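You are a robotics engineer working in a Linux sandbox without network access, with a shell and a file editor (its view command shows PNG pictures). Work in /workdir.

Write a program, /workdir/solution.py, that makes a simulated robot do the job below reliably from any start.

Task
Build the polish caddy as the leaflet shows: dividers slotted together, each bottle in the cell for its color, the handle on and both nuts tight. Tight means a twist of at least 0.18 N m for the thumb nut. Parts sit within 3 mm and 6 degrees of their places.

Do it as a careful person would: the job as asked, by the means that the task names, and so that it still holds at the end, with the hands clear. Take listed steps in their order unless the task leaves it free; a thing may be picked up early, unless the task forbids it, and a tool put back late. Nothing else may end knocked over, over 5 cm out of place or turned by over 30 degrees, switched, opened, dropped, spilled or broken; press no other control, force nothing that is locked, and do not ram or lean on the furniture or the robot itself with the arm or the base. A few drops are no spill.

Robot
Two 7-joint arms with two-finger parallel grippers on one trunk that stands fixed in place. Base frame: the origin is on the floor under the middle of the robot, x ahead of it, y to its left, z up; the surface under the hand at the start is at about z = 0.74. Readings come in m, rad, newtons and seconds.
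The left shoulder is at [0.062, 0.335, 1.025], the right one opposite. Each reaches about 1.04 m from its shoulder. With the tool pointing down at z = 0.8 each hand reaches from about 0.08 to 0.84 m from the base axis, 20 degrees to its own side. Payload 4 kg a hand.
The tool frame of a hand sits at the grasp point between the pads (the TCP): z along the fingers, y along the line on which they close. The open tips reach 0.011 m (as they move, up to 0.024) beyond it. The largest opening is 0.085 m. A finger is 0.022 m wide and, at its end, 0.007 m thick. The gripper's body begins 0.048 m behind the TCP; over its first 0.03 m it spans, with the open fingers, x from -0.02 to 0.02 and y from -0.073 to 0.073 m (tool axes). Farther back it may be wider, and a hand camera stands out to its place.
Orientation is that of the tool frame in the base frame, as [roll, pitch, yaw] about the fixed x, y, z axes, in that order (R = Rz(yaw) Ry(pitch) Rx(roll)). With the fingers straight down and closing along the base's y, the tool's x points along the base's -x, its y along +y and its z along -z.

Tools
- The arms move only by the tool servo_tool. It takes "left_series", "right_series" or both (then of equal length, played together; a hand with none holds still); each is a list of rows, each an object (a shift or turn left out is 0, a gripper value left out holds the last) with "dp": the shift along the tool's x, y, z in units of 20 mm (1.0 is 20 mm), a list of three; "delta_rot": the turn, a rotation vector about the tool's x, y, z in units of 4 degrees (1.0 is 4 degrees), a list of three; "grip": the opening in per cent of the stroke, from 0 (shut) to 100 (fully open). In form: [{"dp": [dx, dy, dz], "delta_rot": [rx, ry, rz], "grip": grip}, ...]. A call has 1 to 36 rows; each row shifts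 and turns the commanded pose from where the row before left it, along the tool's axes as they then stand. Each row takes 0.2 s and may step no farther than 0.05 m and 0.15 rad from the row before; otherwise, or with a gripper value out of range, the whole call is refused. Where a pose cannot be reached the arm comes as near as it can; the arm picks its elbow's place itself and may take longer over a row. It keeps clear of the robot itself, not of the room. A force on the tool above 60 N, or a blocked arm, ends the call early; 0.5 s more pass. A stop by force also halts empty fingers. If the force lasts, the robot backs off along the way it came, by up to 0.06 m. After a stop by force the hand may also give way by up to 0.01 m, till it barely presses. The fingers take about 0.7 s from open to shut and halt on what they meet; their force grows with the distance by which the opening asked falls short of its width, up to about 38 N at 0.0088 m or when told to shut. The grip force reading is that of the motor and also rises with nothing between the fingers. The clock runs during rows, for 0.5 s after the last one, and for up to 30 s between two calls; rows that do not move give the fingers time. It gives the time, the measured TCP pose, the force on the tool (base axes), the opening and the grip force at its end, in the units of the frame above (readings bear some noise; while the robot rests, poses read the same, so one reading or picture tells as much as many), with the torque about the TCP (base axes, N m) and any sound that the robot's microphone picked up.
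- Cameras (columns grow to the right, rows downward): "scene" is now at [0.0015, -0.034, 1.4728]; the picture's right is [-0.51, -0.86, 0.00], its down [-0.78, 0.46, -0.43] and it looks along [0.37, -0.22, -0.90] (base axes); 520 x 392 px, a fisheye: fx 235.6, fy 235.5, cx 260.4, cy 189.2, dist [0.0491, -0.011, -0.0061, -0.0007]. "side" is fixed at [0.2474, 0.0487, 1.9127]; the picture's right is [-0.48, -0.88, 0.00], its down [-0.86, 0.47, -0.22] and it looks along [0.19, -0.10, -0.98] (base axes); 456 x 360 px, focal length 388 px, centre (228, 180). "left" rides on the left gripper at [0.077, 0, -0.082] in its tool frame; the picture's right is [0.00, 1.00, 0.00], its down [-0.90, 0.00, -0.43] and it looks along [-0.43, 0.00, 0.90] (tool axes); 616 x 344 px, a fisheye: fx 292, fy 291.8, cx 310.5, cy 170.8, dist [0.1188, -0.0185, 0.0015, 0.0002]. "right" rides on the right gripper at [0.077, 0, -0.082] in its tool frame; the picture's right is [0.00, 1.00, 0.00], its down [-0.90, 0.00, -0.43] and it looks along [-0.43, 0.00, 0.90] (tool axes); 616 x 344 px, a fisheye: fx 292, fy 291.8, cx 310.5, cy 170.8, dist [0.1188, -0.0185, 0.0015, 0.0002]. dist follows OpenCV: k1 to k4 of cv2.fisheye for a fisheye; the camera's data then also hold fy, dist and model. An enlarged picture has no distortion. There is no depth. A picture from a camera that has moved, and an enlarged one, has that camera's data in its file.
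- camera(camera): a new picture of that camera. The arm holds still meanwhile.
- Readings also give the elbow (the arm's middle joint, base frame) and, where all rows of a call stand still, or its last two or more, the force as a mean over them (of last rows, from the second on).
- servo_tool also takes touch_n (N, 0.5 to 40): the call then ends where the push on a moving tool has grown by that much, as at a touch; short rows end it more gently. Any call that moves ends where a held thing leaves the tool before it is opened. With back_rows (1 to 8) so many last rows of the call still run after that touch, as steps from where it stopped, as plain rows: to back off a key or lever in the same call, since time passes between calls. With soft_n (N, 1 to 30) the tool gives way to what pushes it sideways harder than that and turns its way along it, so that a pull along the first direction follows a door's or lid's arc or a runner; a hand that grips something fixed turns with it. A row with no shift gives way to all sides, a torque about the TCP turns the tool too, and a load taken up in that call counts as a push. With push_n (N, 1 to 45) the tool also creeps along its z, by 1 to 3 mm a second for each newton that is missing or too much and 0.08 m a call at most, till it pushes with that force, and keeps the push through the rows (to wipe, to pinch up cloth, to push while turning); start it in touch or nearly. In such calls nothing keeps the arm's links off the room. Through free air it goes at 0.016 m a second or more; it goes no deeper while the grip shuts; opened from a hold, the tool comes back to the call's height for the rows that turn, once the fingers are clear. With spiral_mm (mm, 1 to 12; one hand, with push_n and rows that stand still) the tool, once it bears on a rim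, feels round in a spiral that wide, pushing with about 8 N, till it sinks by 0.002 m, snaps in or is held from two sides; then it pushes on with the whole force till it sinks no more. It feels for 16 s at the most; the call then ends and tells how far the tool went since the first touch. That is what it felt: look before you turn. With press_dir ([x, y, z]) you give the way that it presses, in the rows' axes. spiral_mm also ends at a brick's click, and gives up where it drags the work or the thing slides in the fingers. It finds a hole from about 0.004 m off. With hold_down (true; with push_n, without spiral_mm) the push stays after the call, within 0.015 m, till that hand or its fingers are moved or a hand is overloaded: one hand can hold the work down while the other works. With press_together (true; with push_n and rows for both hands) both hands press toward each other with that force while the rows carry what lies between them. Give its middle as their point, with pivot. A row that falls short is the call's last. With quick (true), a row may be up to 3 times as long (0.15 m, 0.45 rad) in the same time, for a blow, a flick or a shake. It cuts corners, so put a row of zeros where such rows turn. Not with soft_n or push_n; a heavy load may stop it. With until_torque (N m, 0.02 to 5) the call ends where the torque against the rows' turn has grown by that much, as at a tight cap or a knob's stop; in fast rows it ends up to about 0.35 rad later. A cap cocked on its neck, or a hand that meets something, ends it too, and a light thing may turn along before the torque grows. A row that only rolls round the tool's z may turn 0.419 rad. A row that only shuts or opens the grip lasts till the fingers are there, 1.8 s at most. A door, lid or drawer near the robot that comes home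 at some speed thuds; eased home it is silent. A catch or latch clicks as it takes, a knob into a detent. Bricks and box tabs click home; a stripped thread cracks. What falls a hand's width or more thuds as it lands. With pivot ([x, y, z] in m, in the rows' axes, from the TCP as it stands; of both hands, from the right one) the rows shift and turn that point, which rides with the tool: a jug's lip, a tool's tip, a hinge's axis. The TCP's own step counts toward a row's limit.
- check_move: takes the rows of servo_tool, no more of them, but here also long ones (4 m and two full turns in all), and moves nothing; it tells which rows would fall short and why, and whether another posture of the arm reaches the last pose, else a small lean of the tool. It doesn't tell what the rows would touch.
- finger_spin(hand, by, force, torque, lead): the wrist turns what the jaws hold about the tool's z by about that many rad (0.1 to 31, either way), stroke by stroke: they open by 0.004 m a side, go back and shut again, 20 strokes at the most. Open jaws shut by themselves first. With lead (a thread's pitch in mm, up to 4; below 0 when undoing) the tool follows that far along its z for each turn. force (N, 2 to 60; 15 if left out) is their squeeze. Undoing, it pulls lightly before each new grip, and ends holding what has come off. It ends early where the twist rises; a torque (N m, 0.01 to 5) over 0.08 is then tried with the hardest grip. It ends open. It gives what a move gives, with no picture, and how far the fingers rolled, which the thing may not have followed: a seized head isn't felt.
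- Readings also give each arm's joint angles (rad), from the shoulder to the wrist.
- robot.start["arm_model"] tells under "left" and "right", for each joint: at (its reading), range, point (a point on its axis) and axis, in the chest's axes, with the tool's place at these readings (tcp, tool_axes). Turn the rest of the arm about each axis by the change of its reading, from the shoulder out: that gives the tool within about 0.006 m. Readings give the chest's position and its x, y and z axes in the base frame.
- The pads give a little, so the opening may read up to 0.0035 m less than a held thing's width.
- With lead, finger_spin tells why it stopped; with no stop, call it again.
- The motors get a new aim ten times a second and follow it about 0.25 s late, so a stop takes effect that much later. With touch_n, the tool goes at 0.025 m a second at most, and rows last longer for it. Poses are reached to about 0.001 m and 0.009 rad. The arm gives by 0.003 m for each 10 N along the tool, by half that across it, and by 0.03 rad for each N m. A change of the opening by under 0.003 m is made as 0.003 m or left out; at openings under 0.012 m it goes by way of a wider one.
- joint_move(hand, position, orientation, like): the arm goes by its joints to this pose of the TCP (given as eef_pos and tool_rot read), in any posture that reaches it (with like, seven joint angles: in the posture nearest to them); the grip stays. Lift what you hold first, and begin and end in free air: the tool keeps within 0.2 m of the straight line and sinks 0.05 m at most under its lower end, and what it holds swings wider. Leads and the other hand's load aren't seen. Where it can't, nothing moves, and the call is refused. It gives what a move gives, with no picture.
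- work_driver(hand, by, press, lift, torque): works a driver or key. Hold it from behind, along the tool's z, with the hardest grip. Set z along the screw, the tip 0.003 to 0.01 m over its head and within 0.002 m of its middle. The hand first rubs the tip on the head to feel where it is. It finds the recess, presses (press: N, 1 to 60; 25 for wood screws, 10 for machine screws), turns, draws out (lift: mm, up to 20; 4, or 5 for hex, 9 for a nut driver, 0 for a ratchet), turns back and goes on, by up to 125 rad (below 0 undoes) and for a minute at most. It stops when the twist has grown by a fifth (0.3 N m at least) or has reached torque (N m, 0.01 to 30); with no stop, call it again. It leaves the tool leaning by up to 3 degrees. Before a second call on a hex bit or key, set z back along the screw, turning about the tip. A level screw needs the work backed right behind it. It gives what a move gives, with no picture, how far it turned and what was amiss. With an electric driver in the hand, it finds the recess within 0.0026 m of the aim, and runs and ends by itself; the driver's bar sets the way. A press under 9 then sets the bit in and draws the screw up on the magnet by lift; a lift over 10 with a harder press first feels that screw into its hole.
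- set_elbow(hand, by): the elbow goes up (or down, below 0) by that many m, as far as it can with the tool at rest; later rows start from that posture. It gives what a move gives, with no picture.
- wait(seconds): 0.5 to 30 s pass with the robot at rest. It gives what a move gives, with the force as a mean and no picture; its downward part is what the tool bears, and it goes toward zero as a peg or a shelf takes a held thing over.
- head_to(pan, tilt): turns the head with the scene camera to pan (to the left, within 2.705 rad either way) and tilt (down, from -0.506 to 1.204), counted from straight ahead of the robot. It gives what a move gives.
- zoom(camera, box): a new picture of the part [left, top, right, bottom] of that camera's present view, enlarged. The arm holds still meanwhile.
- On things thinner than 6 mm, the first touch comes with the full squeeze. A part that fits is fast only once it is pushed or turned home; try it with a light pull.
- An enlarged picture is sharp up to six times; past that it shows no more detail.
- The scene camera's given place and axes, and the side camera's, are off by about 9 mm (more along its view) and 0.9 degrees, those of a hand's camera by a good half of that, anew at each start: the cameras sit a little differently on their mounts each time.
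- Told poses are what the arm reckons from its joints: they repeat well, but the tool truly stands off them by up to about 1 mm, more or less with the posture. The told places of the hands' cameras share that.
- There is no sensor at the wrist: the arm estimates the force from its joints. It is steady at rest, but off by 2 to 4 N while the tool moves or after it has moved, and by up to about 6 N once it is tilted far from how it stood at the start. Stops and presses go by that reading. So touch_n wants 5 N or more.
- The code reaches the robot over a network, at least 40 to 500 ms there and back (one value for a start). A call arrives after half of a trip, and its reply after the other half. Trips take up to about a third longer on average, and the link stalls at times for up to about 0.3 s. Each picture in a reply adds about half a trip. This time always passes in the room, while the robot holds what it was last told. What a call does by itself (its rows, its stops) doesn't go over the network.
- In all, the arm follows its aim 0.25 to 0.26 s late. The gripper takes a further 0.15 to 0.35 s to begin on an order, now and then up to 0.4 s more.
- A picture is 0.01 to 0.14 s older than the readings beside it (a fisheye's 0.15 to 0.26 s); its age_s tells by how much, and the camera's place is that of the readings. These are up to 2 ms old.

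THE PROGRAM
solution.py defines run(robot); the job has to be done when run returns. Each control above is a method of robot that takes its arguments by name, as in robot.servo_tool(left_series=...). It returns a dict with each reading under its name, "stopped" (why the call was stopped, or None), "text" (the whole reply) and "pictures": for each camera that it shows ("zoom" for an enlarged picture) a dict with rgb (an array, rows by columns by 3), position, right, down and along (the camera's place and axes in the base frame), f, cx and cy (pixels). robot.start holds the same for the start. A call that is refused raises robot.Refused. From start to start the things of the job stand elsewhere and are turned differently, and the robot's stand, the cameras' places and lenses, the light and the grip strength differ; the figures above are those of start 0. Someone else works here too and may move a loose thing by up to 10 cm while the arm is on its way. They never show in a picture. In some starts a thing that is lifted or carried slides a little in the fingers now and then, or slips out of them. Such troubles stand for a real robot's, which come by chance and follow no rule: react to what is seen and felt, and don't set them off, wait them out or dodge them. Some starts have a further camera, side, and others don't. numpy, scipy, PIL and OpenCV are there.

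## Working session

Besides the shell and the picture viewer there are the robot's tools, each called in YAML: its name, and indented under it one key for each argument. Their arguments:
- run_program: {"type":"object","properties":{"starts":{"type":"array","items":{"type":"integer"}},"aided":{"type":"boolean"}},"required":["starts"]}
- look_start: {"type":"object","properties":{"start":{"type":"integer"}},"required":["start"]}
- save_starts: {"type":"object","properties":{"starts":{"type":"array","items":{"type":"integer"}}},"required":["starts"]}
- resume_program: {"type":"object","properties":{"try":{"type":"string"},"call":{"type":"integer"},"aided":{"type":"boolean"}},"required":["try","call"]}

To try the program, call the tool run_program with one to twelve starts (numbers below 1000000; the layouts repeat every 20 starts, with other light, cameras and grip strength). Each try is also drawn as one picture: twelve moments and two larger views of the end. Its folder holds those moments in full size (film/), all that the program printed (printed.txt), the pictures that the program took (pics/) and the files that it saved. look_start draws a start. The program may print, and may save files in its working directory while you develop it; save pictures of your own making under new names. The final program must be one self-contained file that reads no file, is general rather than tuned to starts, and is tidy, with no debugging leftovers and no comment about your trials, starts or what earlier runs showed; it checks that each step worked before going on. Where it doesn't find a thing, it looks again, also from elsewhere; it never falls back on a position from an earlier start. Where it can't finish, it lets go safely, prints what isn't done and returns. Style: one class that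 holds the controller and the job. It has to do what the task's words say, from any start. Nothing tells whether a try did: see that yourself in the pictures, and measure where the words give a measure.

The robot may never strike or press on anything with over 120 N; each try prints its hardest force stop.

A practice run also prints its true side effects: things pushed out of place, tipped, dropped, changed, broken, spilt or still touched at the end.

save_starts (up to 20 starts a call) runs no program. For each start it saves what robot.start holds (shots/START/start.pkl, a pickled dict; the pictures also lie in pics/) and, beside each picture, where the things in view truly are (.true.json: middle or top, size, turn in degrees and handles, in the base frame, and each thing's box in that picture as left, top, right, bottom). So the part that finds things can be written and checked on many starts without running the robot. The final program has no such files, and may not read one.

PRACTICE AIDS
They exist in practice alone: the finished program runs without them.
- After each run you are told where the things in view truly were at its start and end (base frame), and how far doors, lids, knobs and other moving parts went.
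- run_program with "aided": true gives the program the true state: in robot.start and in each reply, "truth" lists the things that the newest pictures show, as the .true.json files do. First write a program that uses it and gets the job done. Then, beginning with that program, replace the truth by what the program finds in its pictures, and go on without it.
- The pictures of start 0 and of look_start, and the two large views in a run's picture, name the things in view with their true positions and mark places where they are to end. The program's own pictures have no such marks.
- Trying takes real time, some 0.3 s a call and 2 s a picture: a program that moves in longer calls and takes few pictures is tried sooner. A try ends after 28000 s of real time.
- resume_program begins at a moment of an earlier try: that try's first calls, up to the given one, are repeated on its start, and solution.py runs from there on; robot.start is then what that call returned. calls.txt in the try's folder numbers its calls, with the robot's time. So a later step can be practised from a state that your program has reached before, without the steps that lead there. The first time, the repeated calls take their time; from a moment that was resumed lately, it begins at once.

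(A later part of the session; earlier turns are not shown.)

View /workdir/v/side0.png

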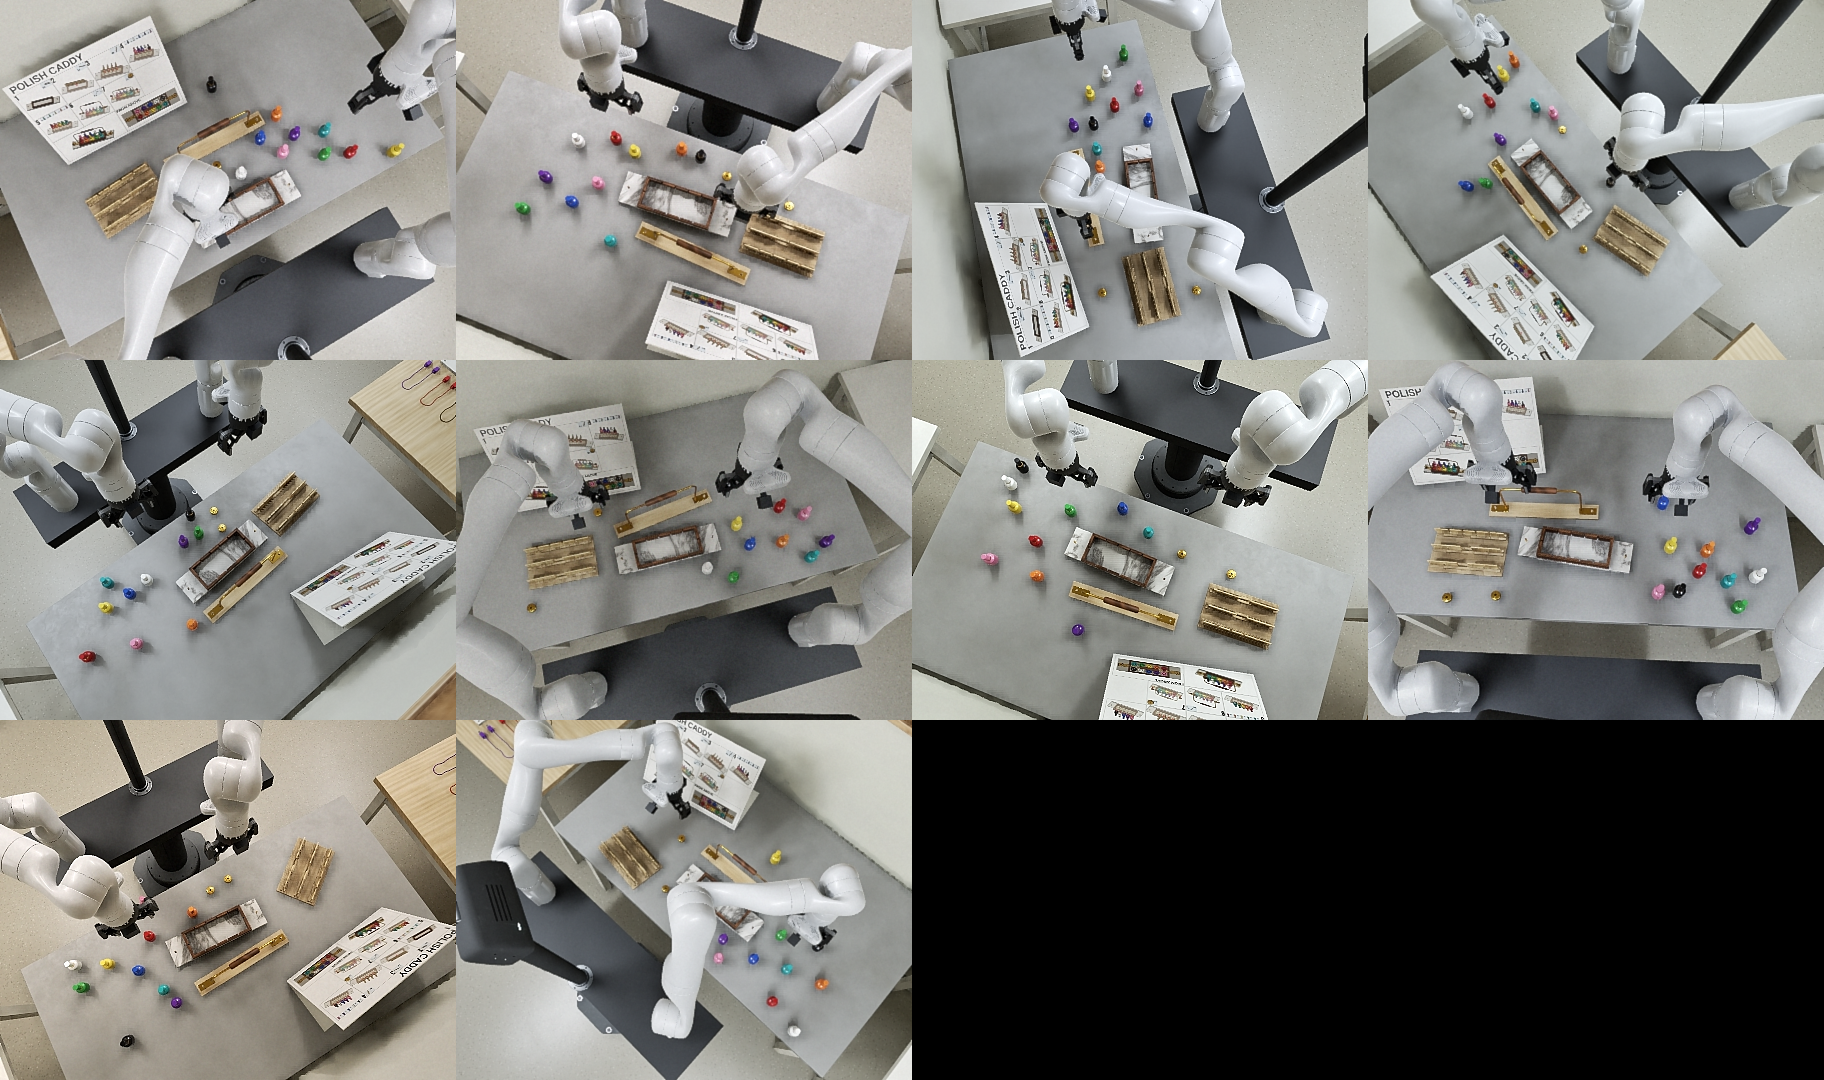

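```bash
cd /workdir; ls shots/*/pics/000_side.png | wc -l; python3 -c "
import json,pickle,numpy as np
for i in range(20):
    s=pickle.load(open(f'shots/{i}/start.pkl','rb'))
    T={}
    for c in s['pictures']:
        for t in json.load(open(f'shots/{i}/pics/000_{c}.true.json'))['things']:
            T[(t['name'],tuple(t['centre']))]=t
    print('==',i,list(s['pictures']),s['left_eef_pos'],s['right_eef_pos'],s['head pan, tilt'],s['chest position'])
    b=[]
    for k,t in T.items():
        if 'bottle' in t['name']: b.append(t['centre'][:2]); bs=t['size'],t['foot_top_z']
        else: print('  ',t['name'],t['centre'],t['size'],t['yaw'],t['tilt'],t['foot_top_z'], {k:v for k,v in t.items() if k not in ('name','centre','size','yaw','tilt','foot_top_z','box')})
    print('  ',len(b),bs,b)
"
```

```text
20
== 0 ['scene', 'right', 'left', 'side'] [0.3745, 0.0333, 1.0277] [0.4072, -0.4165, 1.0909] [-0.534, 1.126] [0.0002, -0.0001, 1.0246]
   caddy base [0.365, -0.08, 0.759] [0.336, 0.095, 0.038] 89.0 0 [0.74, 0.778] {}
   long divider [0.612, 0.225, 0.767] [0.206, 0.003, 0.038] -84.0 0 [0.748, 0.786] {}
   short divider [0.557, 0.278, 0.767] [0.086, 0.003, 0.038] -84.0 0 [0.748, 0.786] {}
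   short divider [0.568, 0.162, 0.767] [0.086, 0.003, 0.038] -84.0 0 [0.748, 0.786] {}
   short divider [0.507, 0.273, 0.767] [0.086, 0.003, 0.038] -84.0 0 [0.748, 0.786] {}
   short divider [0.518, 0.158, 0.767] [0.086, 0.003, 0.038] -84.0 0 [0.748, 0.786] {}
   10 ([0.033, 0.033, 0.077], [0.74, 0.817]) [[0.36, -0.448], [0.575, -0.31], [0.298, -0.569], [0.393, -0.374], [0.458, -0.414], [0.46, -0.267], [0.493, -0.327], [0.532, -0.226], [0.464, -0.12], [0.76, -0.178]]
== 1 ['scene', 'right', 'left', 'side'] [0.5196, 0.1595, 1.0332] [0.4117, -0.2057, 1.0948] [0.284, 1.201] [0.0001, 0.0001, 1.0249]
   caddy base [0.522, -0.004, 0.759] [0.336, 0.095, 0.038] -87.0 0 [0.74, 0.778] {}
   long divider [0.568, 0.318, 0.767] [0.206, 0.003, 0.038] -89.0 0 [0.748, 0.786] {}
   short divider [0.517, 0.376, 0.767] [0.086, 0.003, 0.038] -89.0 0 [0.748, 0.786] {}
   short divider [0.519, 0.26, 0.767] [0.086, 0.003, 0.038] -89.0 0 [0.748, 0.786] {}
   short divider [0.467, 0.375, 0.767] [0.086, 0.003, 0.038] -89.0 0 [0.748, 0.786] {}
   short divider [0.469, 0.259, 0.767] [0.086, 0.003, 0.038] -89.0 0 [0.748, 0.786] {}
   10 ([0.033, 0.033, 0.077], [0.74, 0.817]) [[0.405, -0.244], [0.367, -0.05], [0.424, -0.177], [0.695, -0.414], [0.692, -0.143], [0.55, -0.241], [0.587, -0.391], [0.627, -0.29], [0.452, -0.346], [0.368, 0.011]]
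== 2 ['scene', 'right', 'left', 'side'] [0.5417, -0.0436, 1.0628] [0.4574, -0.5349, 1.0599] [-0.379, 0.714] [-0.0, 0.0001, 1.0248]
   caddy base [0.359, -0.133, 0.759] [0.336, 0.095, 0.038] -97.0 0 [0.74, 0.778] {}
   long divider [0.46, 0.17, 0.767] [0.206, 0.003, 0.038] -90.0 0 [0.748, 0.786] {}
   short divider [0.41, 0.228, 0.767] [0.086, 0.003, 0.038] -90.0 0 [0.748, 0.786] {}
   short divider [0.41, 0.112, 0.767] [0.086, 0.003, 0.038] -90.0 0 [0.748, 0.786] {}
   short divider [0.36, 0.228, 0.767] [0.086, 0.003, 0.038] -90.0 0 [0.748, 0.786] {}
   short divider [0.36, 0.112, 0.767] [0.086, 0.003, 0.038] -90.0 0 [0.748, 0.786] {}
   10 ([0.033, 0.033, 0.077], [0.74, 0.817]) [[0.377, -0.456], [0.478, -0.248], [0.451, -0.52], [0.297, -0.647], [0.473, -0.314], [0.278, -0.497], [0.532, -0.417], [0.277, -0.372], [0.376, -0.582], [0.464, -0.407]]
== 3 ['scene', 'right', 'left', 'side'] [0.3743, 0.0339, 1.0386] [0.4966, -0.3957, 1.0354] [-0.318, 0.997] [0.0001, -0.0001, 1.0249]
   caddy base [0.539, -0.127, 0.759] [0.336, 0.095, 0.038] -89.0 0 [0.74, 0.778] {}
   long divider [0.499, 0.21, 0.767] [0.206, 0.003, 0.038] -73.0 0 [0.748, 0.786] {}
   short divider [0.434, 0.251, 0.767] [0.086, 0.003, 0.038] -73.0 0 [0.748, 0.786] {}
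   short divider [0.468, 0.14, 0.767] [0.086, 0.003, 0.038] -73.0 0 [0.748, 0.786] {}
   short divider [0.386, 0.237, 0.767] [0.086, 0.003, 0.038] -73.0 0 [0.748, 0.786] {}
   short divider [0.42, 0.126, 0.767] [0.086, 0.003, 0.038] -73.0 0 [0.748, 0.786] {}
   10 ([0.033, 0.033, 0.077], [0.74, 0.817]) [[0.528, -0.495], [0.365, -0.568], [0.429, -0.548], [0.71, -0.261], [0.413, -0.378], [0.38, -0.315], [0.582, -0.356], [0.766, -0.295], [0.616, -0.514], [0.38, 0.004]]
== 4 ['scene', 'right', 'left', 'side'] [0.4262, 0.1724, 1.0791] [0.426, -0.1732, 1.0869] [-0.169, 0.764] [0.0, -0.0001, 1.0246]
   caddy base [0.584, -0.019, 0.759] [0.336, 0.095, 0.038] 94.0 0 [0.74, 0.778] {}
   long divider [0.604, 0.298, 0.767] [0.206, 0.003, 0.038] -81.0 0 [0.748, 0.786] {}
   short divider [0.546, 0.348, 0.767] [0.086, 0.003, 0.038] -81.0 0 [0.748, 0.786] {}
   short divider [0.563, 0.233, 0.767] [0.086, 0.003, 0.038] -81.0 0 [0.748, 0.786] {}
   short divider [0.496, 0.34, 0.767] [0.086, 0.003, 0.038] -81.0 0 [0.748, 0.786] {}
   short divider [0.514, 0.226, 0.767] [0.086, 0.003, 0.038] -81.0 0 [0.748, 0.786] {}
   10 ([0.033, 0.033, 0.077], [0.74, 0.817]) [[0.577, -0.535], [0.695, -0.226], [0.485, -0.412], [0.462, -0.028], [0.417, -0.366], [0.636, -0.396], [0.456, -0.088], [0.492, -0.328], [0.488, -0.259], [0.389, -0.011]]
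== 5 ['scene', 'right', 'left', 'side'] [0.5055, 0.1994, 1.0082] [0.4163, -0.1949, 1.0981] [-0.271, 1.047] [-0.0, 0.0, 1.0248]
   caddy base [0.414, 0.01, 0.759] [0.336, 0.095, 0.038] -91.0 0 [0.74, 0.778] {}
   long divider [0.51, 0.35, 0.767] [0.206, 0.003, 0.038] -93.0 0 [0.748, 0.786] {}
   short divider [0.463, 0.41, 0.767] [0.086, 0.003, 0.038] -93.0 0 [0.748, 0.786] {}
   short divider [0.458, 0.294, 0.767] [0.086, 0.003, 0.038] -93.0 0 [0.748, 0.786] {}
   short divider [0.413, 0.413, 0.767] [0.086, 0.003, 0.038] -93.0 0 [0.748, 0.786] {}
   short divider [0.408, 0.297, 0.767] [0.086, 0.003, 0.038] -93.0 0 [0.748, 0.786] {}
   10 ([0.033, 0.033, 0.077], [0.74, 0.817]) [[0.455, -0.384], [0.338, -0.353], [0.433, -0.228], [0.267, -0.166], [0.266, -0.426], [0.409, -0.454], [0.302, -0.49], [0.356, -0.249], [0.316, -0.095], [0.578, -0.239]]
== 6 ['scene', 'right', 'left', 'side'] [0.436, 0.1492, 1.1002] [0.4947, -0.2253, 1.0063] [0.185, 0.661] [-0.0001, 0.0001, 1.0248]
   caddy base [0.624, -0.059, 0.759] [0.336, 0.095, 0.038] 88.0 0 [0.74, 0.778] {}
   long divider [0.704, 0.343, 0.767] [0.206, 0.003, 0.038] -88.0 0 [0.748, 0.786] {}
   short divider [0.652, 0.399, 0.767] [0.086, 0.003, 0.038] -88.0 0 [0.748, 0.786] {}
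   short divider [0.657, 0.283, 0.767] [0.086, 0.003, 0.038] -88.0 0 [0.748, 0.786] {}
   short divider [0.602, 0.397, 0.767] [0.086, 0.003, 0.038] -88.0 0 [0.748, 0.786] {}
   short divider [0.607, 0.281, 0.767] [0.086, 0.003, 0.038] -88.0 0 [0.748, 0.786] {}
   10 ([0.033, 0.033, 0.077], [0.74, 0.817]) [[0.66, -0.323], [0.758, -0.276], [0.583, -0.43], [0.532, -0.26], [0.511, -0.005], [0.76, -0.432], [0.863, -0.099], [0.468, -0.108], [0.515, -0.476], [0.449, -0.463]]
== 7 ['scene', 'right', 'left', 'side'] [0.5037, 0.2061, 1.05] [0.5116, -0.1834, 1.0105] [-0.103, 1.042] [0.0, 0.0, 1.0247]
   caddy base [0.471, 0.056, 0.759] [0.336, 0.095, 0.038] 83.0 0 [0.74, 0.778] {}
   long divider [0.501, 0.371, 0.767] [0.206, 0.003, 0.038] -92.0 0 [0.748, 0.786] {}
   short divider [0.453, 0.431, 0.767] [0.086, 0.003, 0.038] -92.0 0 [0.748, 0.786] {}
   short divider [0.449, 0.315, 0.767] [0.086, 0.003, 0.038] -92.0 0 [0.748, 0.786] {}
   short divider [0.403, 0.432, 0.767] [0.086, 0.003, 0.038] -92.0 0 [0.748, 0.786] {}
   short divider [0.399, 0.317, 0.767] [0.086, 0.003, 0.038] -92.0 0 [0.748, 0.786] {}
   10 ([0.033, 0.033, 0.077], [0.74, 0.817]) [[0.414, -0.307], [0.48, -0.335], [0.488, -0.226], [0.314, -0.411], [0.387, -0.388], [0.346, -0.188], [0.562, -0.474], [0.634, -0.208], [0.406, -0.473], [0.352, -0.247]]
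== 8 ['scene', 'right', 'left', 'side'] [0.4487, 0.1017, 1.0377] [0.4996, -0.2136, 1.0366] [-0.047, 1.009] [0.0, -0.0, 1.0248]
   caddy base [0.58, -0.028, 0.759] [0.336, 0.095, 0.038] -94.0 0 [0.74, 0.778] {}
   long divider [0.587, 0.384, 0.767] [0.206, 0.003, 0.038] -54.0 0 [0.748, 0.786] {}
   short divider [0.513, 0.401, 0.767] [0.086, 0.003, 0.038] -54.0 0 [0.748, 0.786] {}
   short divider [0.582, 0.308, 0.767] [0.086, 0.003, 0.038] -54.0 0 [0.748, 0.786] {}
   short divider [0.472, 0.371, 0.767] [0.086, 0.003, 0.038] -54.0 0 [0.748, 0.786] {}
   short divider [0.541, 0.278, 0.767] [0.086, 0.003, 0.038] -54.0 0 [0.748, 0.786] {}
   10 ([0.033, 0.033, 0.077], [0.74, 0.817]) [[0.482, -0.228], [0.483, -0.067], [0.496, -0.385], [0.521, -0.488], [0.658, -0.266], [0.371, -0.188], [0.714, -0.249], [0.564, -0.308], [0.444, -0.481], [0.738, -0.432]]
== 9 ['scene', 'right', 'left', 'side'] [0.5313, 0.1175, 1.0037] [0.4849, -0.4296, 1.0787] [-0.414, 1.065] [-0.0, -0.0, 1.0248]
   caddy base [0.471, -0.166, 0.759] [0.336, 0.095, 0.038] -88.0 0 [0.74, 0.778] {}
   long divider [0.424, 0.189, 0.767] [0.206, 0.003, 0.038] -97.0 0 [0.748, 0.786] {}
   short divider [0.382, 0.253, 0.767] [0.086, 0.003, 0.038] -97.0 0 [0.748, 0.786] {}
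   short divider [0.367, 0.138, 0.767] [0.086, 0.003, 0.038] -97.0 0 [0.748, 0.786] {}
   short divider [0.332, 0.259, 0.767] [0.086, 0.003, 0.038] -97.0 0 [0.748, 0.786] {}
   short divider [0.318, 0.144, 0.767] [0.086, 0.003, 0.038] -97.0 0 [0.748, 0.786] {}
   10 ([0.033, 0.033, 0.077], [0.74, 0.817]) [[0.33, -0.527], [0.485, -0.61], [0.733, -0.207], [0.523, -0.405], [0.445, -0.494], [0.315, -0.3], [0.375, -0.268], [0.395, -0.389], [0.305, -0.638], [0.58, -0.523]]
== 10 ['scene', 'right', 'left', 'side'] [0.5332, 0.1055, 1.013] [0.5406, -0.5258, 1.024] [-0.094, 0.693] [-0.0001, -0.0001, 1.0247]
   caddy base [0.527, -0.141, 0.759] [0.336, 0.095, 0.038] -93.0 0 [0.74, 0.778] {}
   long divider [0.567, 0.234, 0.767] [0.206, 0.003, 0.038] -67.0 0 [0.748, 0.786] {}
   short divider [0.498, 0.268, 0.767] [0.086, 0.003, 0.038] -67.0 0 [0.748, 0.786] {}
   short divider [0.543, 0.161, 0.767] [0.086, 0.003, 0.038] -67.0 0 [0.748, 0.786] {}
   short divider [0.452, 0.249, 0.767] [0.086, 0.003, 0.038] -67.0 0 [0.748, 0.786] {}
   short divider [0.497, 0.142, 0.767] [0.086, 0.003, 0.038] -67.0 0 [0.748, 0.786] {}
   10 ([0.033, 0.033, 0.077], [0.74, 0.817]) [[0.619, -0.43], [0.625, -0.491], [0.576, -0.673], [0.377, -0.5], [0.657, -0.368], [0.524, -0.509], [0.73, -0.228], [0.4, -0.329], [0.444, -0.477], [0.412, -0.148]]
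== 11 ['scene', 'right', 'left', 'side'] [0.4306, 0.1612, 1.0954] [0.4325, -0.1557, 1.064] [0.223, 0.675] [0.0001, -0.0, 1.0249]
   caddy base [0.55, 0.059, 0.759] [0.336, 0.095, 0.038] -96.0 0 [0.74, 0.778] {}
   long divider [0.631, 0.421, 0.767] [0.206, 0.003, 0.038] -83.0 0 [0.748, 0.786] {}
   short divider [0.574, 0.473, 0.767] [0.086, 0.003, 0.038] -83.0 0 [0.748, 0.786] {}
   short divider [0.588, 0.357, 0.767] [0.086, 0.003, 0.038] -83.0 0 [0.748, 0.786] {}
   short divider [0.525, 0.467, 0.767] [0.086, 0.003, 0.038] -83.0 0 [0.748, 0.786] {}
   short divider [0.538, 0.352, 0.767] [0.086, 0.003, 0.038] -83.0 0 [0.748, 0.786] {}
   10 ([0.033, 0.033, 0.077], [0.74, 0.817]) [[0.413, -0.026], [0.803, -0.168], [0.487, -0.263], [0.725, -0.18], [0.511, -0.354], [0.399, -0.09], [0.685, -0.324], [0.413, -0.249], [0.539, -0.152], [0.566, -0.244]]
== 12 ['scene', 'right', 'left', 'side'] [0.5376, 0.0792, 1.0405] [0.499, -0.3986, 1.0149] [-0.225, 0.738] [0.0, -0.0002, 1.0248]
   caddy base [0.399, -0.163, 0.759] [0.336, 0.095, 0.038] -98.0 0 [0.74, 0.778] {}
   long divider [0.422, 0.225, 0.767] [0.206, 0.003, 0.038] -75.0 0 [0.748, 0.786] {}
   short divider [0.359, 0.269, 0.767] [0.086, 0.003, 0.038] -75.0 0 [0.748, 0.786] {}
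   short divider [0.389, 0.156, 0.767] [0.086, 0.003, 0.038] -75.0 0 [0.748, 0.786] {}
   short divider [0.311, 0.256, 0.767] [0.086, 0.003, 0.038] -75.0 0 [0.748, 0.786] {}
   short divider [0.34, 0.144, 0.767] [0.086, 0.003, 0.038] -75.0 0 [0.748, 0.786] {}
   10 ([0.033, 0.033, 0.077], [0.74, 0.817]) [[0.301, -0.512], [0.284, -0.314], [0.329, -0.381], [0.345, -0.455], [0.393, -0.618], [0.368, -0.528], [0.285, -0.157], [0.566, -0.403], [0.267, -0.625], [0.257, -0.426]]
== 13 ['scene', 'right', 'left', 'side'] [0.4826, 0.251, 1.0327] [0.509, -0.1905, 1.03] [-0.41, 1.107] [-0.0001, -0.0, 1.0247]
   caddy base [0.55, -0.028, 0.759] [0.336, 0.095, 0.038] 89.0 0 [0.74, 0.778] {}
   long divider [0.597, 0.29, 0.767] [0.206, 0.003, 0.038] -104.0 0 [0.748, 0.786] {}
   short divider [0.562, 0.359, 0.767] [0.086, 0.003, 0.038] -104.0 0 [0.748, 0.786] {}
   short divider [0.534, 0.246, 0.767] [0.086, 0.003, 0.038] -104.0 0 [0.748, 0.786] {}
   short divider [0.513, 0.371, 0.767] [0.086, 0.003, 0.038] -104.0 0 [0.748, 0.786] {}
   short divider [0.486, 0.258, 0.767] [0.086, 0.003, 0.038] -104.0 0 [0.748, 0.786] {}
   10 ([0.033, 0.033, 0.077], [0.74, 0.817]) [[0.372, -0.473], [0.549, -0.48], [0.355, -0.235], [0.434, -0.106], [0.526, -0.285], [0.409, -0.568], [0.741, -0.138], [0.463, -0.3], [0.519, -0.41], [0.725, -0.059]]
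== 14 ['scene', 'right', 'left', 'side'] [0.4394, 0.1343, 1.0863] [0.4192, -0.1897, 1.1095] [-0.195, 0.949] [-0.0001, 0.0002, 1.0249]
   caddy base [0.365, -0.032, 0.759] [0.336, 0.095, 0.038] 88.0 0 [0.74, 0.778] {}
   long divider [0.427, 0.279, 0.767] [0.206, 0.003, 0.038] -95.0 0 [0.748, 0.786] {}
   short divider [0.382, 0.341, 0.767] [0.086, 0.003, 0.038] -95.0 0 [0.748, 0.786] {}
   short divider [0.373, 0.225, 0.767] [0.086, 0.003, 0.038] -95.0 0 [0.748, 0.786] {}
   short divider [0.332, 0.345, 0.767] [0.086, 0.003, 0.038] -95.0 0 [0.748, 0.786] {}
   short divider [0.323, 0.23, 0.767] [0.086, 0.003, 0.038] -95.0 0 [0.748, 0.786] {}
   10 ([0.033, 0.033, 0.077], [0.74, 0.817]) [[0.438, -0.321], [0.411, -0.609], [0.327, -0.513], [0.607, -0.194], [0.293, -0.39], [0.304, -0.259], [0.476, 0.1], [0.243, -0.152], [0.438, -0.416], [0.472, -0.181]]
== 15 ['scene', 'right', 'left', 'side'] [0.3756, 0.0053, 1.0924] [0.5306, -0.515, 1.0121] [-0.34, 0.911] [-0.0, -0.0002, 1.0247]
   caddy base [0.421, -0.163, 0.759] [0.336, 0.095, 0.038] -86.0 0 [0.74, 0.778] {}
   long divider [0.436, 0.181, 0.767] [0.206, 0.003, 0.038] -109.0 0 [0.748, 0.786] {}
   short divider [0.407, 0.252, 0.767] [0.086, 0.003, 0.038] -109.0 0 [0.748, 0.786] {}
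   short divider [0.37, 0.142, 0.767] [0.086, 0.003, 0.038] -109.0 0 [0.748, 0.786] {}
   short divider [0.36, 0.268, 0.767] [0.086, 0.003, 0.038] -109.0 0 [0.748, 0.786] {}
   short divider [0.322, 0.158, 0.767] [0.086, 0.003, 0.038] -109.0 0 [0.748, 0.786] {}
   10 ([0.033, 0.033, 0.077], [0.74, 0.817]) [[0.288, -0.44], [0.379, -0.709], [0.327, -0.159], [0.287, -0.223], [0.468, -0.388], [0.315, -0.356], [0.509, -0.492], [0.537, -0.375], [0.406, -0.396], [0.48, -0.621]]
== 16 ['scene', 'right', 'left', 'side'] [0.4557, 0.0611, 1.1103] [0.4724, -0.2683, 1.0117] [-0.101, 0.824] [-0.0002, -0.0001, 1.0248]
   caddy base [0.503, -0.129, 0.759] [0.336, 0.095, 0.038] 90.0 0 [0.74, 0.778] {}
   long divider [0.642, 0.248, 0.767] [0.206, 0.003, 0.038] -91.0 0 [0.748, 0.786] {}
   short divider [0.593, 0.307, 0.767] [0.086, 0.003, 0.038] -91.0 0 [0.748, 0.786] {}
   short divider [0.592, 0.191, 0.767] [0.086, 0.003, 0.038] -91.0 0 [0.748, 0.786] {}
   short divider [0.543, 0.307, 0.767] [0.086, 0.003, 0.038] -91.0 0 [0.748, 0.786] {}
   short divider [0.542, 0.191, 0.767] [0.086, 0.003, 0.038] -91.0 0 [0.748, 0.786] {}
   10 ([0.033, 0.033, 0.077], [0.74, 0.817]) [[0.601, -0.321], [0.399, -0.187], [0.453, -0.553], [0.647, -0.534], [0.619, -0.196], [0.515, -0.466], [0.773, -0.168], [0.539, -0.404], [0.686, -0.446], [0.461, -0.397]]
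== 17 ['scene', 'right', 'left', 'side'] [0.5145, 0.1745, 1.0432] [0.4769, -0.2607, 1.0355] [0.065, 1.201] [0.0003, -0.0, 1.0249]
   caddy base [0.403, -0.104, 0.759] [0.336, 0.095, 0.038] -95.0 0 [0.74, 0.778] {}
   long divider [0.591, 0.248, 0.767] [0.206, 0.003, 0.038] -92.0 0 [0.748, 0.786] {}
   short divider [0.543, 0.308, 0.767] [0.086, 0.003, 0.038] -92.0 0 [0.748, 0.786] {}
   short divider [0.539, 0.192, 0.767] [0.086, 0.003, 0.038] -92.0 0 [0.748, 0.786] {}
   short divider [0.493, 0.309, 0.767] [0.086, 0.003, 0.038] -92.0 0 [0.748, 0.786] {}
   short divider [0.489, 0.193, 0.767] [0.086, 0.003, 0.038] -92.0 0 [0.748, 0.786] {}
   10 ([0.033, 0.033, 0.077], [0.74, 0.817]) [[0.506, -0.264], [0.723, -0.235], [0.431, -0.417], [0.655, -0.357], [0.55, -0.079], [0.544, -0.624], [0.738, -0.098], [0.552, -0.393], [0.527, -0.164], [0.543, -0.009]]
== 18 ['scene', 'right', 'left', 'side'] [0.448, 0.1018, 1.1103] [0.4812, -0.3314, 1.0381] [-0.133, 0.74] [0.0, 0.0002, 1.0248]
   caddy base [0.528, -0.132, 0.759] [0.336, 0.095, 0.038] 84.0 0 [0.74, 0.778] {}
   long divider [0.533, 0.262, 0.767] [0.206, 0.003, 0.038] -81.0 0 [0.748, 0.786] {}
   short divider [0.475, 0.311, 0.767] [0.086, 0.003, 0.038] -81.0 0 [0.748, 0.786] {}
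   short divider [0.493, 0.196, 0.767] [0.086, 0.003, 0.038] -81.0 0 [0.748, 0.786] {}
   short divider [0.425, 0.303, 0.767] [0.086, 0.003, 0.038] -81.0 0 [0.748, 0.786] {}
   short divider [0.443, 0.189, 0.767] [0.086, 0.003, 0.038] -81.0 0 [0.748, 0.786] {}
   10 ([0.033, 0.033, 0.077], [0.74, 0.817]) [[0.387, -0.452], [0.682, -0.41], [0.337, -0.3], [0.522, -0.61], [0.398, -0.347], [0.502, -0.457], [0.391, 0.018], [0.371, -0.237], [0.566, -0.401], [0.511, -0.542]]
== 19 ['scene', 'right', 'left', 'side'] [0.4465, 0.1106, 1.0814] [0.5036, -0.3415, 1.0173] [-0.138, 0.974] [0.0001, 0.0001, 1.0248]
   caddy base [0.524, -0.142, 0.759] [0.336, 0.095, 0.038] -94.0 0 [0.74, 0.778] {}
   long divider [0.511, 0.18, 0.767] [0.206, 0.003, 0.038] -94.0 0 [0.748, 0.786] {}
   short divider [0.466, 0.242, 0.767] [0.086, 0.003, 0.038] -94.0 0 [0.748, 0.786] {}
   short divider [0.457, 0.126, 0.767] [0.086, 0.003, 0.038] -94.0 0 [0.748, 0.786] {}
   short divider [0.416, 0.245, 0.767] [0.086, 0.003, 0.038] -94.0 0 [0.748, 0.786] {}
   short divider [0.407, 0.129, 0.767] [0.086, 0.003, 0.038] -94.0 0 [0.748, 0.786] {}
   10 ([0.033, 0.033, 0.077], [0.74, 0.817]) [[0.448, -0.366], [0.569, -0.464], [0.398, -0.264], [0.346, -0.454], [0.651, -0.508], [0.458, -0.488], [0.693, -0.374], [0.488, -0.623], [0.376, -0.319], [0.372, -0.524]]
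```

```bash
cd /workdir; cat > solution.py <<'EOF'
import numpy as np, pickle
def run(robot):
    print([m for m in dir(robot) if not m.startswith('_')])
    print(robot.start.get('truth'))
    r=robot.zoom(camera='side', box=[0,10,200,170])
    print(r['text']); print({k:v for k,v in r['pictures']['zoom'].items() if k!='rgb'}, r['pictures']['zoom']['rgb'].shape)
    r=robot.head_to(pan=0.25, tilt=0.6)
    print(r['text']); print(list(r['pictures']))
    r=robot.zoom(camera='scene', box=[200,140,330,260])
    print(r['text'])
    r=robot.zoom(camera='left', box=[100,40,380,170])
    r=robot.zoom(camera='left', box=[350,160,520,290])
    r=robot.zoom(camera='left', box=[380,100,470,170])
    r=robot.zoom(camera='right', box=[380,20,616,160])
    r=robot.servo_tool(left_series=[{'dp':[0,0,-1]}])
    print(r['text']); print(list(r['pictures'])); print(list(r))
    r=robot.check_move(left_series=[{'dp':[0,0,-1]}])
    print(r)
EOF
```

```text
(no output)
```

run_program:
  starts: [0]
  aided: true

```text
start 0: the program ran to its end; ended at 7 s after 9 calls; force stops 0; side effects: none; picture: runs/002_start0/film.png
truly, at the start (base frame, m): caddy base middle [0.365, -0.08, 0.759], turned 89.0 degrees; long divider middle [0.612, 0.225, 0.767], turned -84.0 degrees; short divider middle [0.557, 0.278, 0.767], turned -84.0 degrees; short divider middle [0.568, 0.162, 0.767], turned -84.0 degrees; short divider middle [0.507, 0.273, 0.767], turned -84.0 degrees; short divider middle [0.518, 0.158, 0.767], turned -84.0 degrees; gel polish bottle middle [0.36, -0.448, 0.778], turned 141.0 degrees; gel polish bottle middle [0.575, -0.31, 0.778], turned 156.0 degrees; gel polish bottle middle [0.298, -0.569, 0.778], turned 84.0 degrees; gel polish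 bottle middle [0.393, -0.374, 0.778], turned 101.0 degrees; gel polish bottle middle [0.458, -0.414, 0.778], turned -82.0 degrees; gel polish bottle middle [0.46, -0.267, 0.778], turned -147.0 degrees; gel polish bottle middle [0.493, -0.327, 0.778], turned -20.0 degrees; gel polish bottle middle [0.532, -0.226, 0.778], turned 26.0 degrees; gel polish bottle middle [0.464, -0.12, 0.778], turned 131.0 degrees; gel polish bottle middle [0.76, -0.178, 0.778], turned -148.0 degrees
truly, at the end (base frame, m): caddy base middle [0.365, -0.08, 0.759], turned 89.0 degrees; long divider middle [0.612, 0.225, 0.767], turned -84.0 degrees; short divider middle [0.557, 0.278, 0.767], turned -84.0 degrees; short divider middle [0.568, 0.162, 0.767], turned -84.0 degrees; short divider middle [0.507, 0.273, 0.767], turned -84.0 degrees; short divider middle [0.518, 0.158, 0.767], turned -84.0 degrees; gel polish bottle middle [0.36, -0.448, 0.778], turned 141.0 degrees; gel polish bottle middle [0.575, -0.31, 0.778], turned 156.0 degrees; gel polish bottle middle [0.298, -0.569, 0.778], turned 84.0 degrees; gel polish bottle middle [0.393, -0.374, 0.778], turned 101.0 degrees; gel polish bottle middle [0.458, -0.414, 0.778], turned -82.0 degrees; gel polish bottle middle [0.46, -0.267, 0.778], turned -147.0 degrees; gel polish bottle middle [0.493, -0.327, 0.778], turned -20.0 degrees; gel polish bottle middle [0.532, -0.226, 0.778], turned 26.0 degrees; gel polish bottle middle [0.464, -0.12, 0.778], turned 131.0 degrees; gel polish bottle middle [0.76, -0.178, 0.778], turned -148.0 degrees
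tilt', 'truth', 'pictures']
{'stopped': None, 'text': 'every row is in reach', 'every row is in reach': '', 'truth': [{'name': 'caddy base', 'centre': [0.365, -0.08, 0.759], 'size': [0.336, 0.095, 0.038], 'yaw': 89.0, 'tilt': 0, 'foot_top_z': [0.74, 0.778]}, {'name': 'long divider', 'centre': [0.612, 0.225, 0.767], 'size': [0.206, 0.003, 0.038], 'yaw': -84.0, 'tilt': 0, 'foot_top_z': [0.748, 0.786]}, {'name': 'short divider', 'centre': [0.557, 0.278, 0.767], 'size': [0.086, 0.003, 0.038], 'yaw': -84.0, 'tilt': 0, 'foot_top_z': [0.748, 0.786]}, {'name': 'short divider', 'centre': [0.568, 0.162, 0.767], 'size': [0.086, 0.003, 0.038], 'yaw': -84.0, 'tilt': 0, 'foot_top_z': [0.748, 0.786]}, {'name': 'short divider', 'centre': [0.507, 0.273, 0.767], 'size': [0.086, 0.003, 0.038], 'yaw': -84.0, 'tilt': 0, 'foot_top_z': [0.748, 0.786]}, {'name': 'short divider', 'centre': [0.518, 0.158, 0.767], 'size': [0.086, 0.003, 0.038], 'yaw': -84.0, 'tilt': 0, 'foot_top_z': [0.748, 0.786]}, {'name': 'gel polish bottle', 'centre': [0.36, -0.448, 0.778], 'size': [0.033, 0.033, 0.077], 'yaw': 141.0, 'tilt': 0, 'foot_top_z': [0.74, 0.817]}, {'name': 'gel polish bottle', 'centre': [0.575, -0.31, 0.778], 'size': [0.033, 0.033, 0.077], 'yaw': 156.0, 'tilt': 0, 'foot_top_z': [0.74, 0.817]}, {'name': 'gel polish bottle', 'centre': [0.298, -0.569, 0.778], 'size': [0.033, 0.033, 0.077], 'yaw': 84.0, 'tilt': 0, 'foot_top_z': [0.74, 0.817]}, {'name': 'gel polish bottle', 'centre': [0.393, -0.374, 0.778], 'size': [0.033, 0.033, 0.077], 'yaw': 101.0, 'tilt': 0, 'foot_top_z': [0.74, 0.817]}, {'name': 'gel polish bottle', 'centre': [0.458, -0.414, 0.778], 'size': [0.033, 0.033, 0.077], 'yaw': -82.0, 'tilt': 0, 'foot_top_z': [0.74, 0.817]}, {'name': 'gel polish bottle', 'centre': [0.46, -0.267, 0.778], 'size':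 [0.033, 0.033, 0.077], 'yaw': -147.0, 'tilt': 0, 'foot_top_z': [0.74, 0.817]}, {'name': 'gel polish bottle', 'centre': [0.493, -0.327, 0.778], 'size': [0.033, 0.033, 0.077], 'yaw': -20.0, 'tilt': 0, 'foot_top_z': [0.74, 0.817]}, {'name': 'gel polish bottle', 'centre': [0.532, -0.226, 0.778], 'size': [0.033, 0.033, 0.077], 'yaw': 26.0, 'tilt': 0, 'foot_top_z': [0.74, 0.817]}, {'name': 'gel polish bottle', 'centre': [0.464, -0.12, 0.778], 'size': [0.033, 0.033, 0.077], 'yaw': 131.0, 'tilt': 0, 'foot_top_z': [0.74, 0.817]}, {'name': 'gel polish bottle', 'centre': [0.76, -0.178, 0.778], 'size': [0.033, 0.033, 0.077], 'yaw': -148.0, 'tilt': 0, 'foot_top_z': [0.74, 0.817]}], 'pictures': {}}
```

```bash
cd /workdir; ls -R runs/002_start0 | head -60; cut -c1-400 runs/002_start0/printed.txt | head -90; cat runs/002_start0/calls.txt
```

```text
runs/002_start0:
calls.txt
film
film.png
pics
printed.txt
solution.py

runs/002_start0/film:
00_0s.png
01_0s.png
02_0s.png
03_5s.png
04_5s.png
05_5s.png
06_5s.png
07_5s.png
08_5s.png
09_7s.png
10_7s.png
11_7s.png

runs/002_start0/pics:
000_left.json
000_left.png
000_right.json
000_right.png
000_scene.json
000_scene.png
000_side.json
000_side.png
001_zoom.json
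001_zoom.png
003_zoom.json
003_zoom.png
004_zoom.json
004_zoom.png
005_zoom.json
005_zoom.png
006_zoom.json
006_zoom.png
007_zoom.json
007_zoom.png
['Refused', 'start']
[{'name': 'caddy base', 'centre': [0.365, -0.08, 0.759], 'size': [0.336, 0.095, 0.038], 'yaw': 89.0, 'tilt': 0, 'foot_top_z': [0.74, 0.778]}, {'name': 'long divider', 'centre': [0.612, 0.225, 0.767], 'size': [0.206, 0.003, 0.038], 'yaw': -84.0, 'tilt': 0, 'foot_top_z': [0.748, 0.786]}, {'name': 'short divider', 'centre': [0.557, 0.278, 0.767], 'size': [0.086, 0.003, 0.038], 'yaw': -84.0, 'tilt': 0
2.25 times; it has an f, cx and cy of its own
{'position': array([0.2474, 0.0487, 1.9127]), 'right': array([-0.4771, -0.8788,  0.    ]), 'down': array([-0.8573,  0.4654, -0.2201]), 'along': array([ 0.1934, -0.105 , -0.9755]), 'f': 872.1, 'cx': 513.0, 'cy': 382.5, 'age_s': 0.108} (360, 456, 3)
time_s: 2.4
left_eef_pos: [0.3745, 0.0333, 1.0277]
left_tool_rot: [-3.139, 0.0, 3.14]
left_ft_force: [0.0, -0.4, -0.4]
left_ft_torque: [0.04, -0.01, 0.0]
left_width: 0.0853
left_gripper_force: 0.0
left_joint angles: [0.433, 0.353, -0.452, 1.527, 0.157, 1.299, 2.241]
left_elbow: [0.192, 0.2762, 1.4209]
right_eef_pos: [0.4073, -0.4163, 1.0909]
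right_tool_rot: [-3.142, 0.0, 3.142]
right_ft_force: [0.0, 0.0, 0.0]
right_ft_torque: [0.01, 0.0, 0.01]
right_width: 0.0853
right_gripper_force: 0.1
right_joint angles: [0.768, 0.185, 1.227, 1.625, -0.175, 1.456, -2.667]
right_elbow: [0.126, -0.2792, 1.4371]
chest position: [0.0002, -0.0001, 1.0246]
chest axes: [[1.0, 0.0, 0.0], [0.0, 1.0, 0.0], [0.0, 0.0, 1.0]]
head pan, tilt: [0.25, 0.602]
[]
3.80 times; it has an f, cx and cy of its own
time_s: 6.5
left_eef_pos: [0.3744, 0.0335, 1.0481]
left_tool_rot: [-3.139, 0.0, 3.14]
left_ft_force: [-0.4, -0.1, 0.0]
left_ft_torque: [0.17, -0.08, -0.13]
left_width: 0.0853
left_gripper_force: 0.1
left_joint angles: [0.431, 0.339, -0.456, 1.478, 0.15, 1.358, 2.248]
left_elbow: [0.1871, 0.278, 1.423]
right_eef_pos: [0.4073, -0.4163, 1.0909]
right_tool_rot: [-3.142, 0.0, 3.142]
right_ft_force: [0.2, 0.0, 0.1]
right_ft_torque: [0.02, 0.04, 0.0]
right_width: 0.0853
right_gripper_force: 0.0
right_joint angles: [0.768, 0.185, 1.227, 1.625, -0.175, 1.456, -2.667]
right_elbow: [0.126, -0.2792, 1.4371]
left joints allow a turn about the tool's z of: [0.873, -6.283]
chest position: [0.0002, -0.0001, 1.0246]
chest axes: [[1.0, 0.0, 0.0], [0.0, 1.0, 0.0], [0.0, 0.0, 1.0]]
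head pan, tilt: [0.25, 0.602]
[]
['stopped', 'text', 'time_s', 'left_eef_pos', 'left_tool_rot', 'left_ft_force', 'left_ft_torque', 'left_width', 'left_gripper_force', 'left_joint angles', 'left_elbow', 'right_eef_pos', 'right_tool_rot', 'right_ft_force', 'right_ft_torque', 'right_width', 'right_gripper_force', 'right_joint angles', 'right_elbow', "left joints allow a turn about the tool's z of", 'chest position', 'chest axes', 'h
{'stopped': None, 'text': 'every row is in reach', 'every row is in reach': '', 'truth': [{'name': 'caddy base', 'centre': [0.365, -0.08, 0.759], 'size': [0.336, 0.095, 0.038], 'yaw': 89.0, 'tilt': 0, 'foot_top_z': [0.74, 0.778]}, {'name': 'long divider', 'centre': [0.612, 0.225, 0.767], 'size': [0.206, 0.003, 0.038], 'yaw': -84.0, 'tilt': 0, 'foot_top_z': [0.748, 0.786]}, {'name': 'short divider'
1 0.2 s zoom
2 2.4 s head_to
3 2.8 s zoom
4 3.4 s zoom
5 4.0 s zoom
6 4.6 s zoom
7 5.2 s zoom
8 6.5 s servo_tool
9 7.0 s check_move
```

```bash
cd /workdir; cat > mos.py <<'EOF'
import sys,cv2,numpy as np
def mosaic(files,out,cols=2,scale=1.0,label=True):
    ims=[cv2.imread(f) if isinstance(f,str) else f for f in files]
    ims=[cv2.resize(i,None,fx=scale,fy=scale,interpolation=cv2.INTER_CUBIC if scale>1 else cv2.INTER_AREA) for i in ims]
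    h=max(i.shape[0] for i in ims); w=max(i.shape[1] for i in ims)
    rows=(len(ims)+cols-1)//cols
    M=np.zeros((rows*h,cols*w,3),np.uint8)
    for k,i in enumerate(ims):
        i=i.copy()
        if label and isinstance(files[k],str): cv2.putText(i,files[k].split('/')[-1][:-4],(2,12),0,0.45,(0,0,255),1)
        M[k//cols*h:k//cols*h+i.shape[0],k%cols*w:k%cols*w+i.shape[1]]=i
    cv2.imwrite(out,M)
if __name__=='__main__':
    mosaic(sys.argv[4:],sys.argv[1],int(sys.argv[2]),float(sys.argv[3]))
EOF
python3 mos.py v/a.png 2 1.4 runs/002_start0/pics/00[1-7]_zoom.png; cat runs/002_start0/pics/00[3-7]_zoom.json
```

```text
{"position": [0.0398, 0.0244, 1.5172], "right": [0.247, -0.969, 0.0], "down": [-0.5485, -0.1398, -0.8244], "along": [0.7989, 0.2036, -0.566], "f": 896.4, "cx": 240.6, "cy": 215.1, "age_s": 0.193}{"position": [0.2979, 0.0336, 1.1105], "right": [0.0011, 1.0, -0.0013], "down": [0.9028, -0.0005, 0.43], "along": [0.43, -0.0017, -0.9028], "f": 551.1, "cx": 476.7, "cy": 456.8, "age_s": 0.202}{"position": [0.2979, 0.0335, 1.1105], "right": [0.0011, 1.0, -0.0013], "down": [0.9028, -0.0004, 0.43], "along": [0.43, -0.0017, -0.9028], "f": 861.2, "cx": -117.2, "cy": 117.2, "age_s": 0.198}{"position": [0.2979, 0.0336, 1.1105], "right": [0.0011, 1.0, -0.0013], "down": [0.9028, -0.0004, 0.43], "along": [0.43, -0.0017, -0.9028], "f": 1745.3, "cx": -420.5, "cy": 540.2, "age_s": 0.208}{"position": [0.3302, -0.4173, 1.173], "right": [-0.0001, 1.0, -0.0007], "down": [0.9026, 0.0004, 0.4304], "along": [0.4304, -0.0006, -0.9027], "f": 465.3, "cx": -112.2, "cy": 496.4, "age_s": 0.224}
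```

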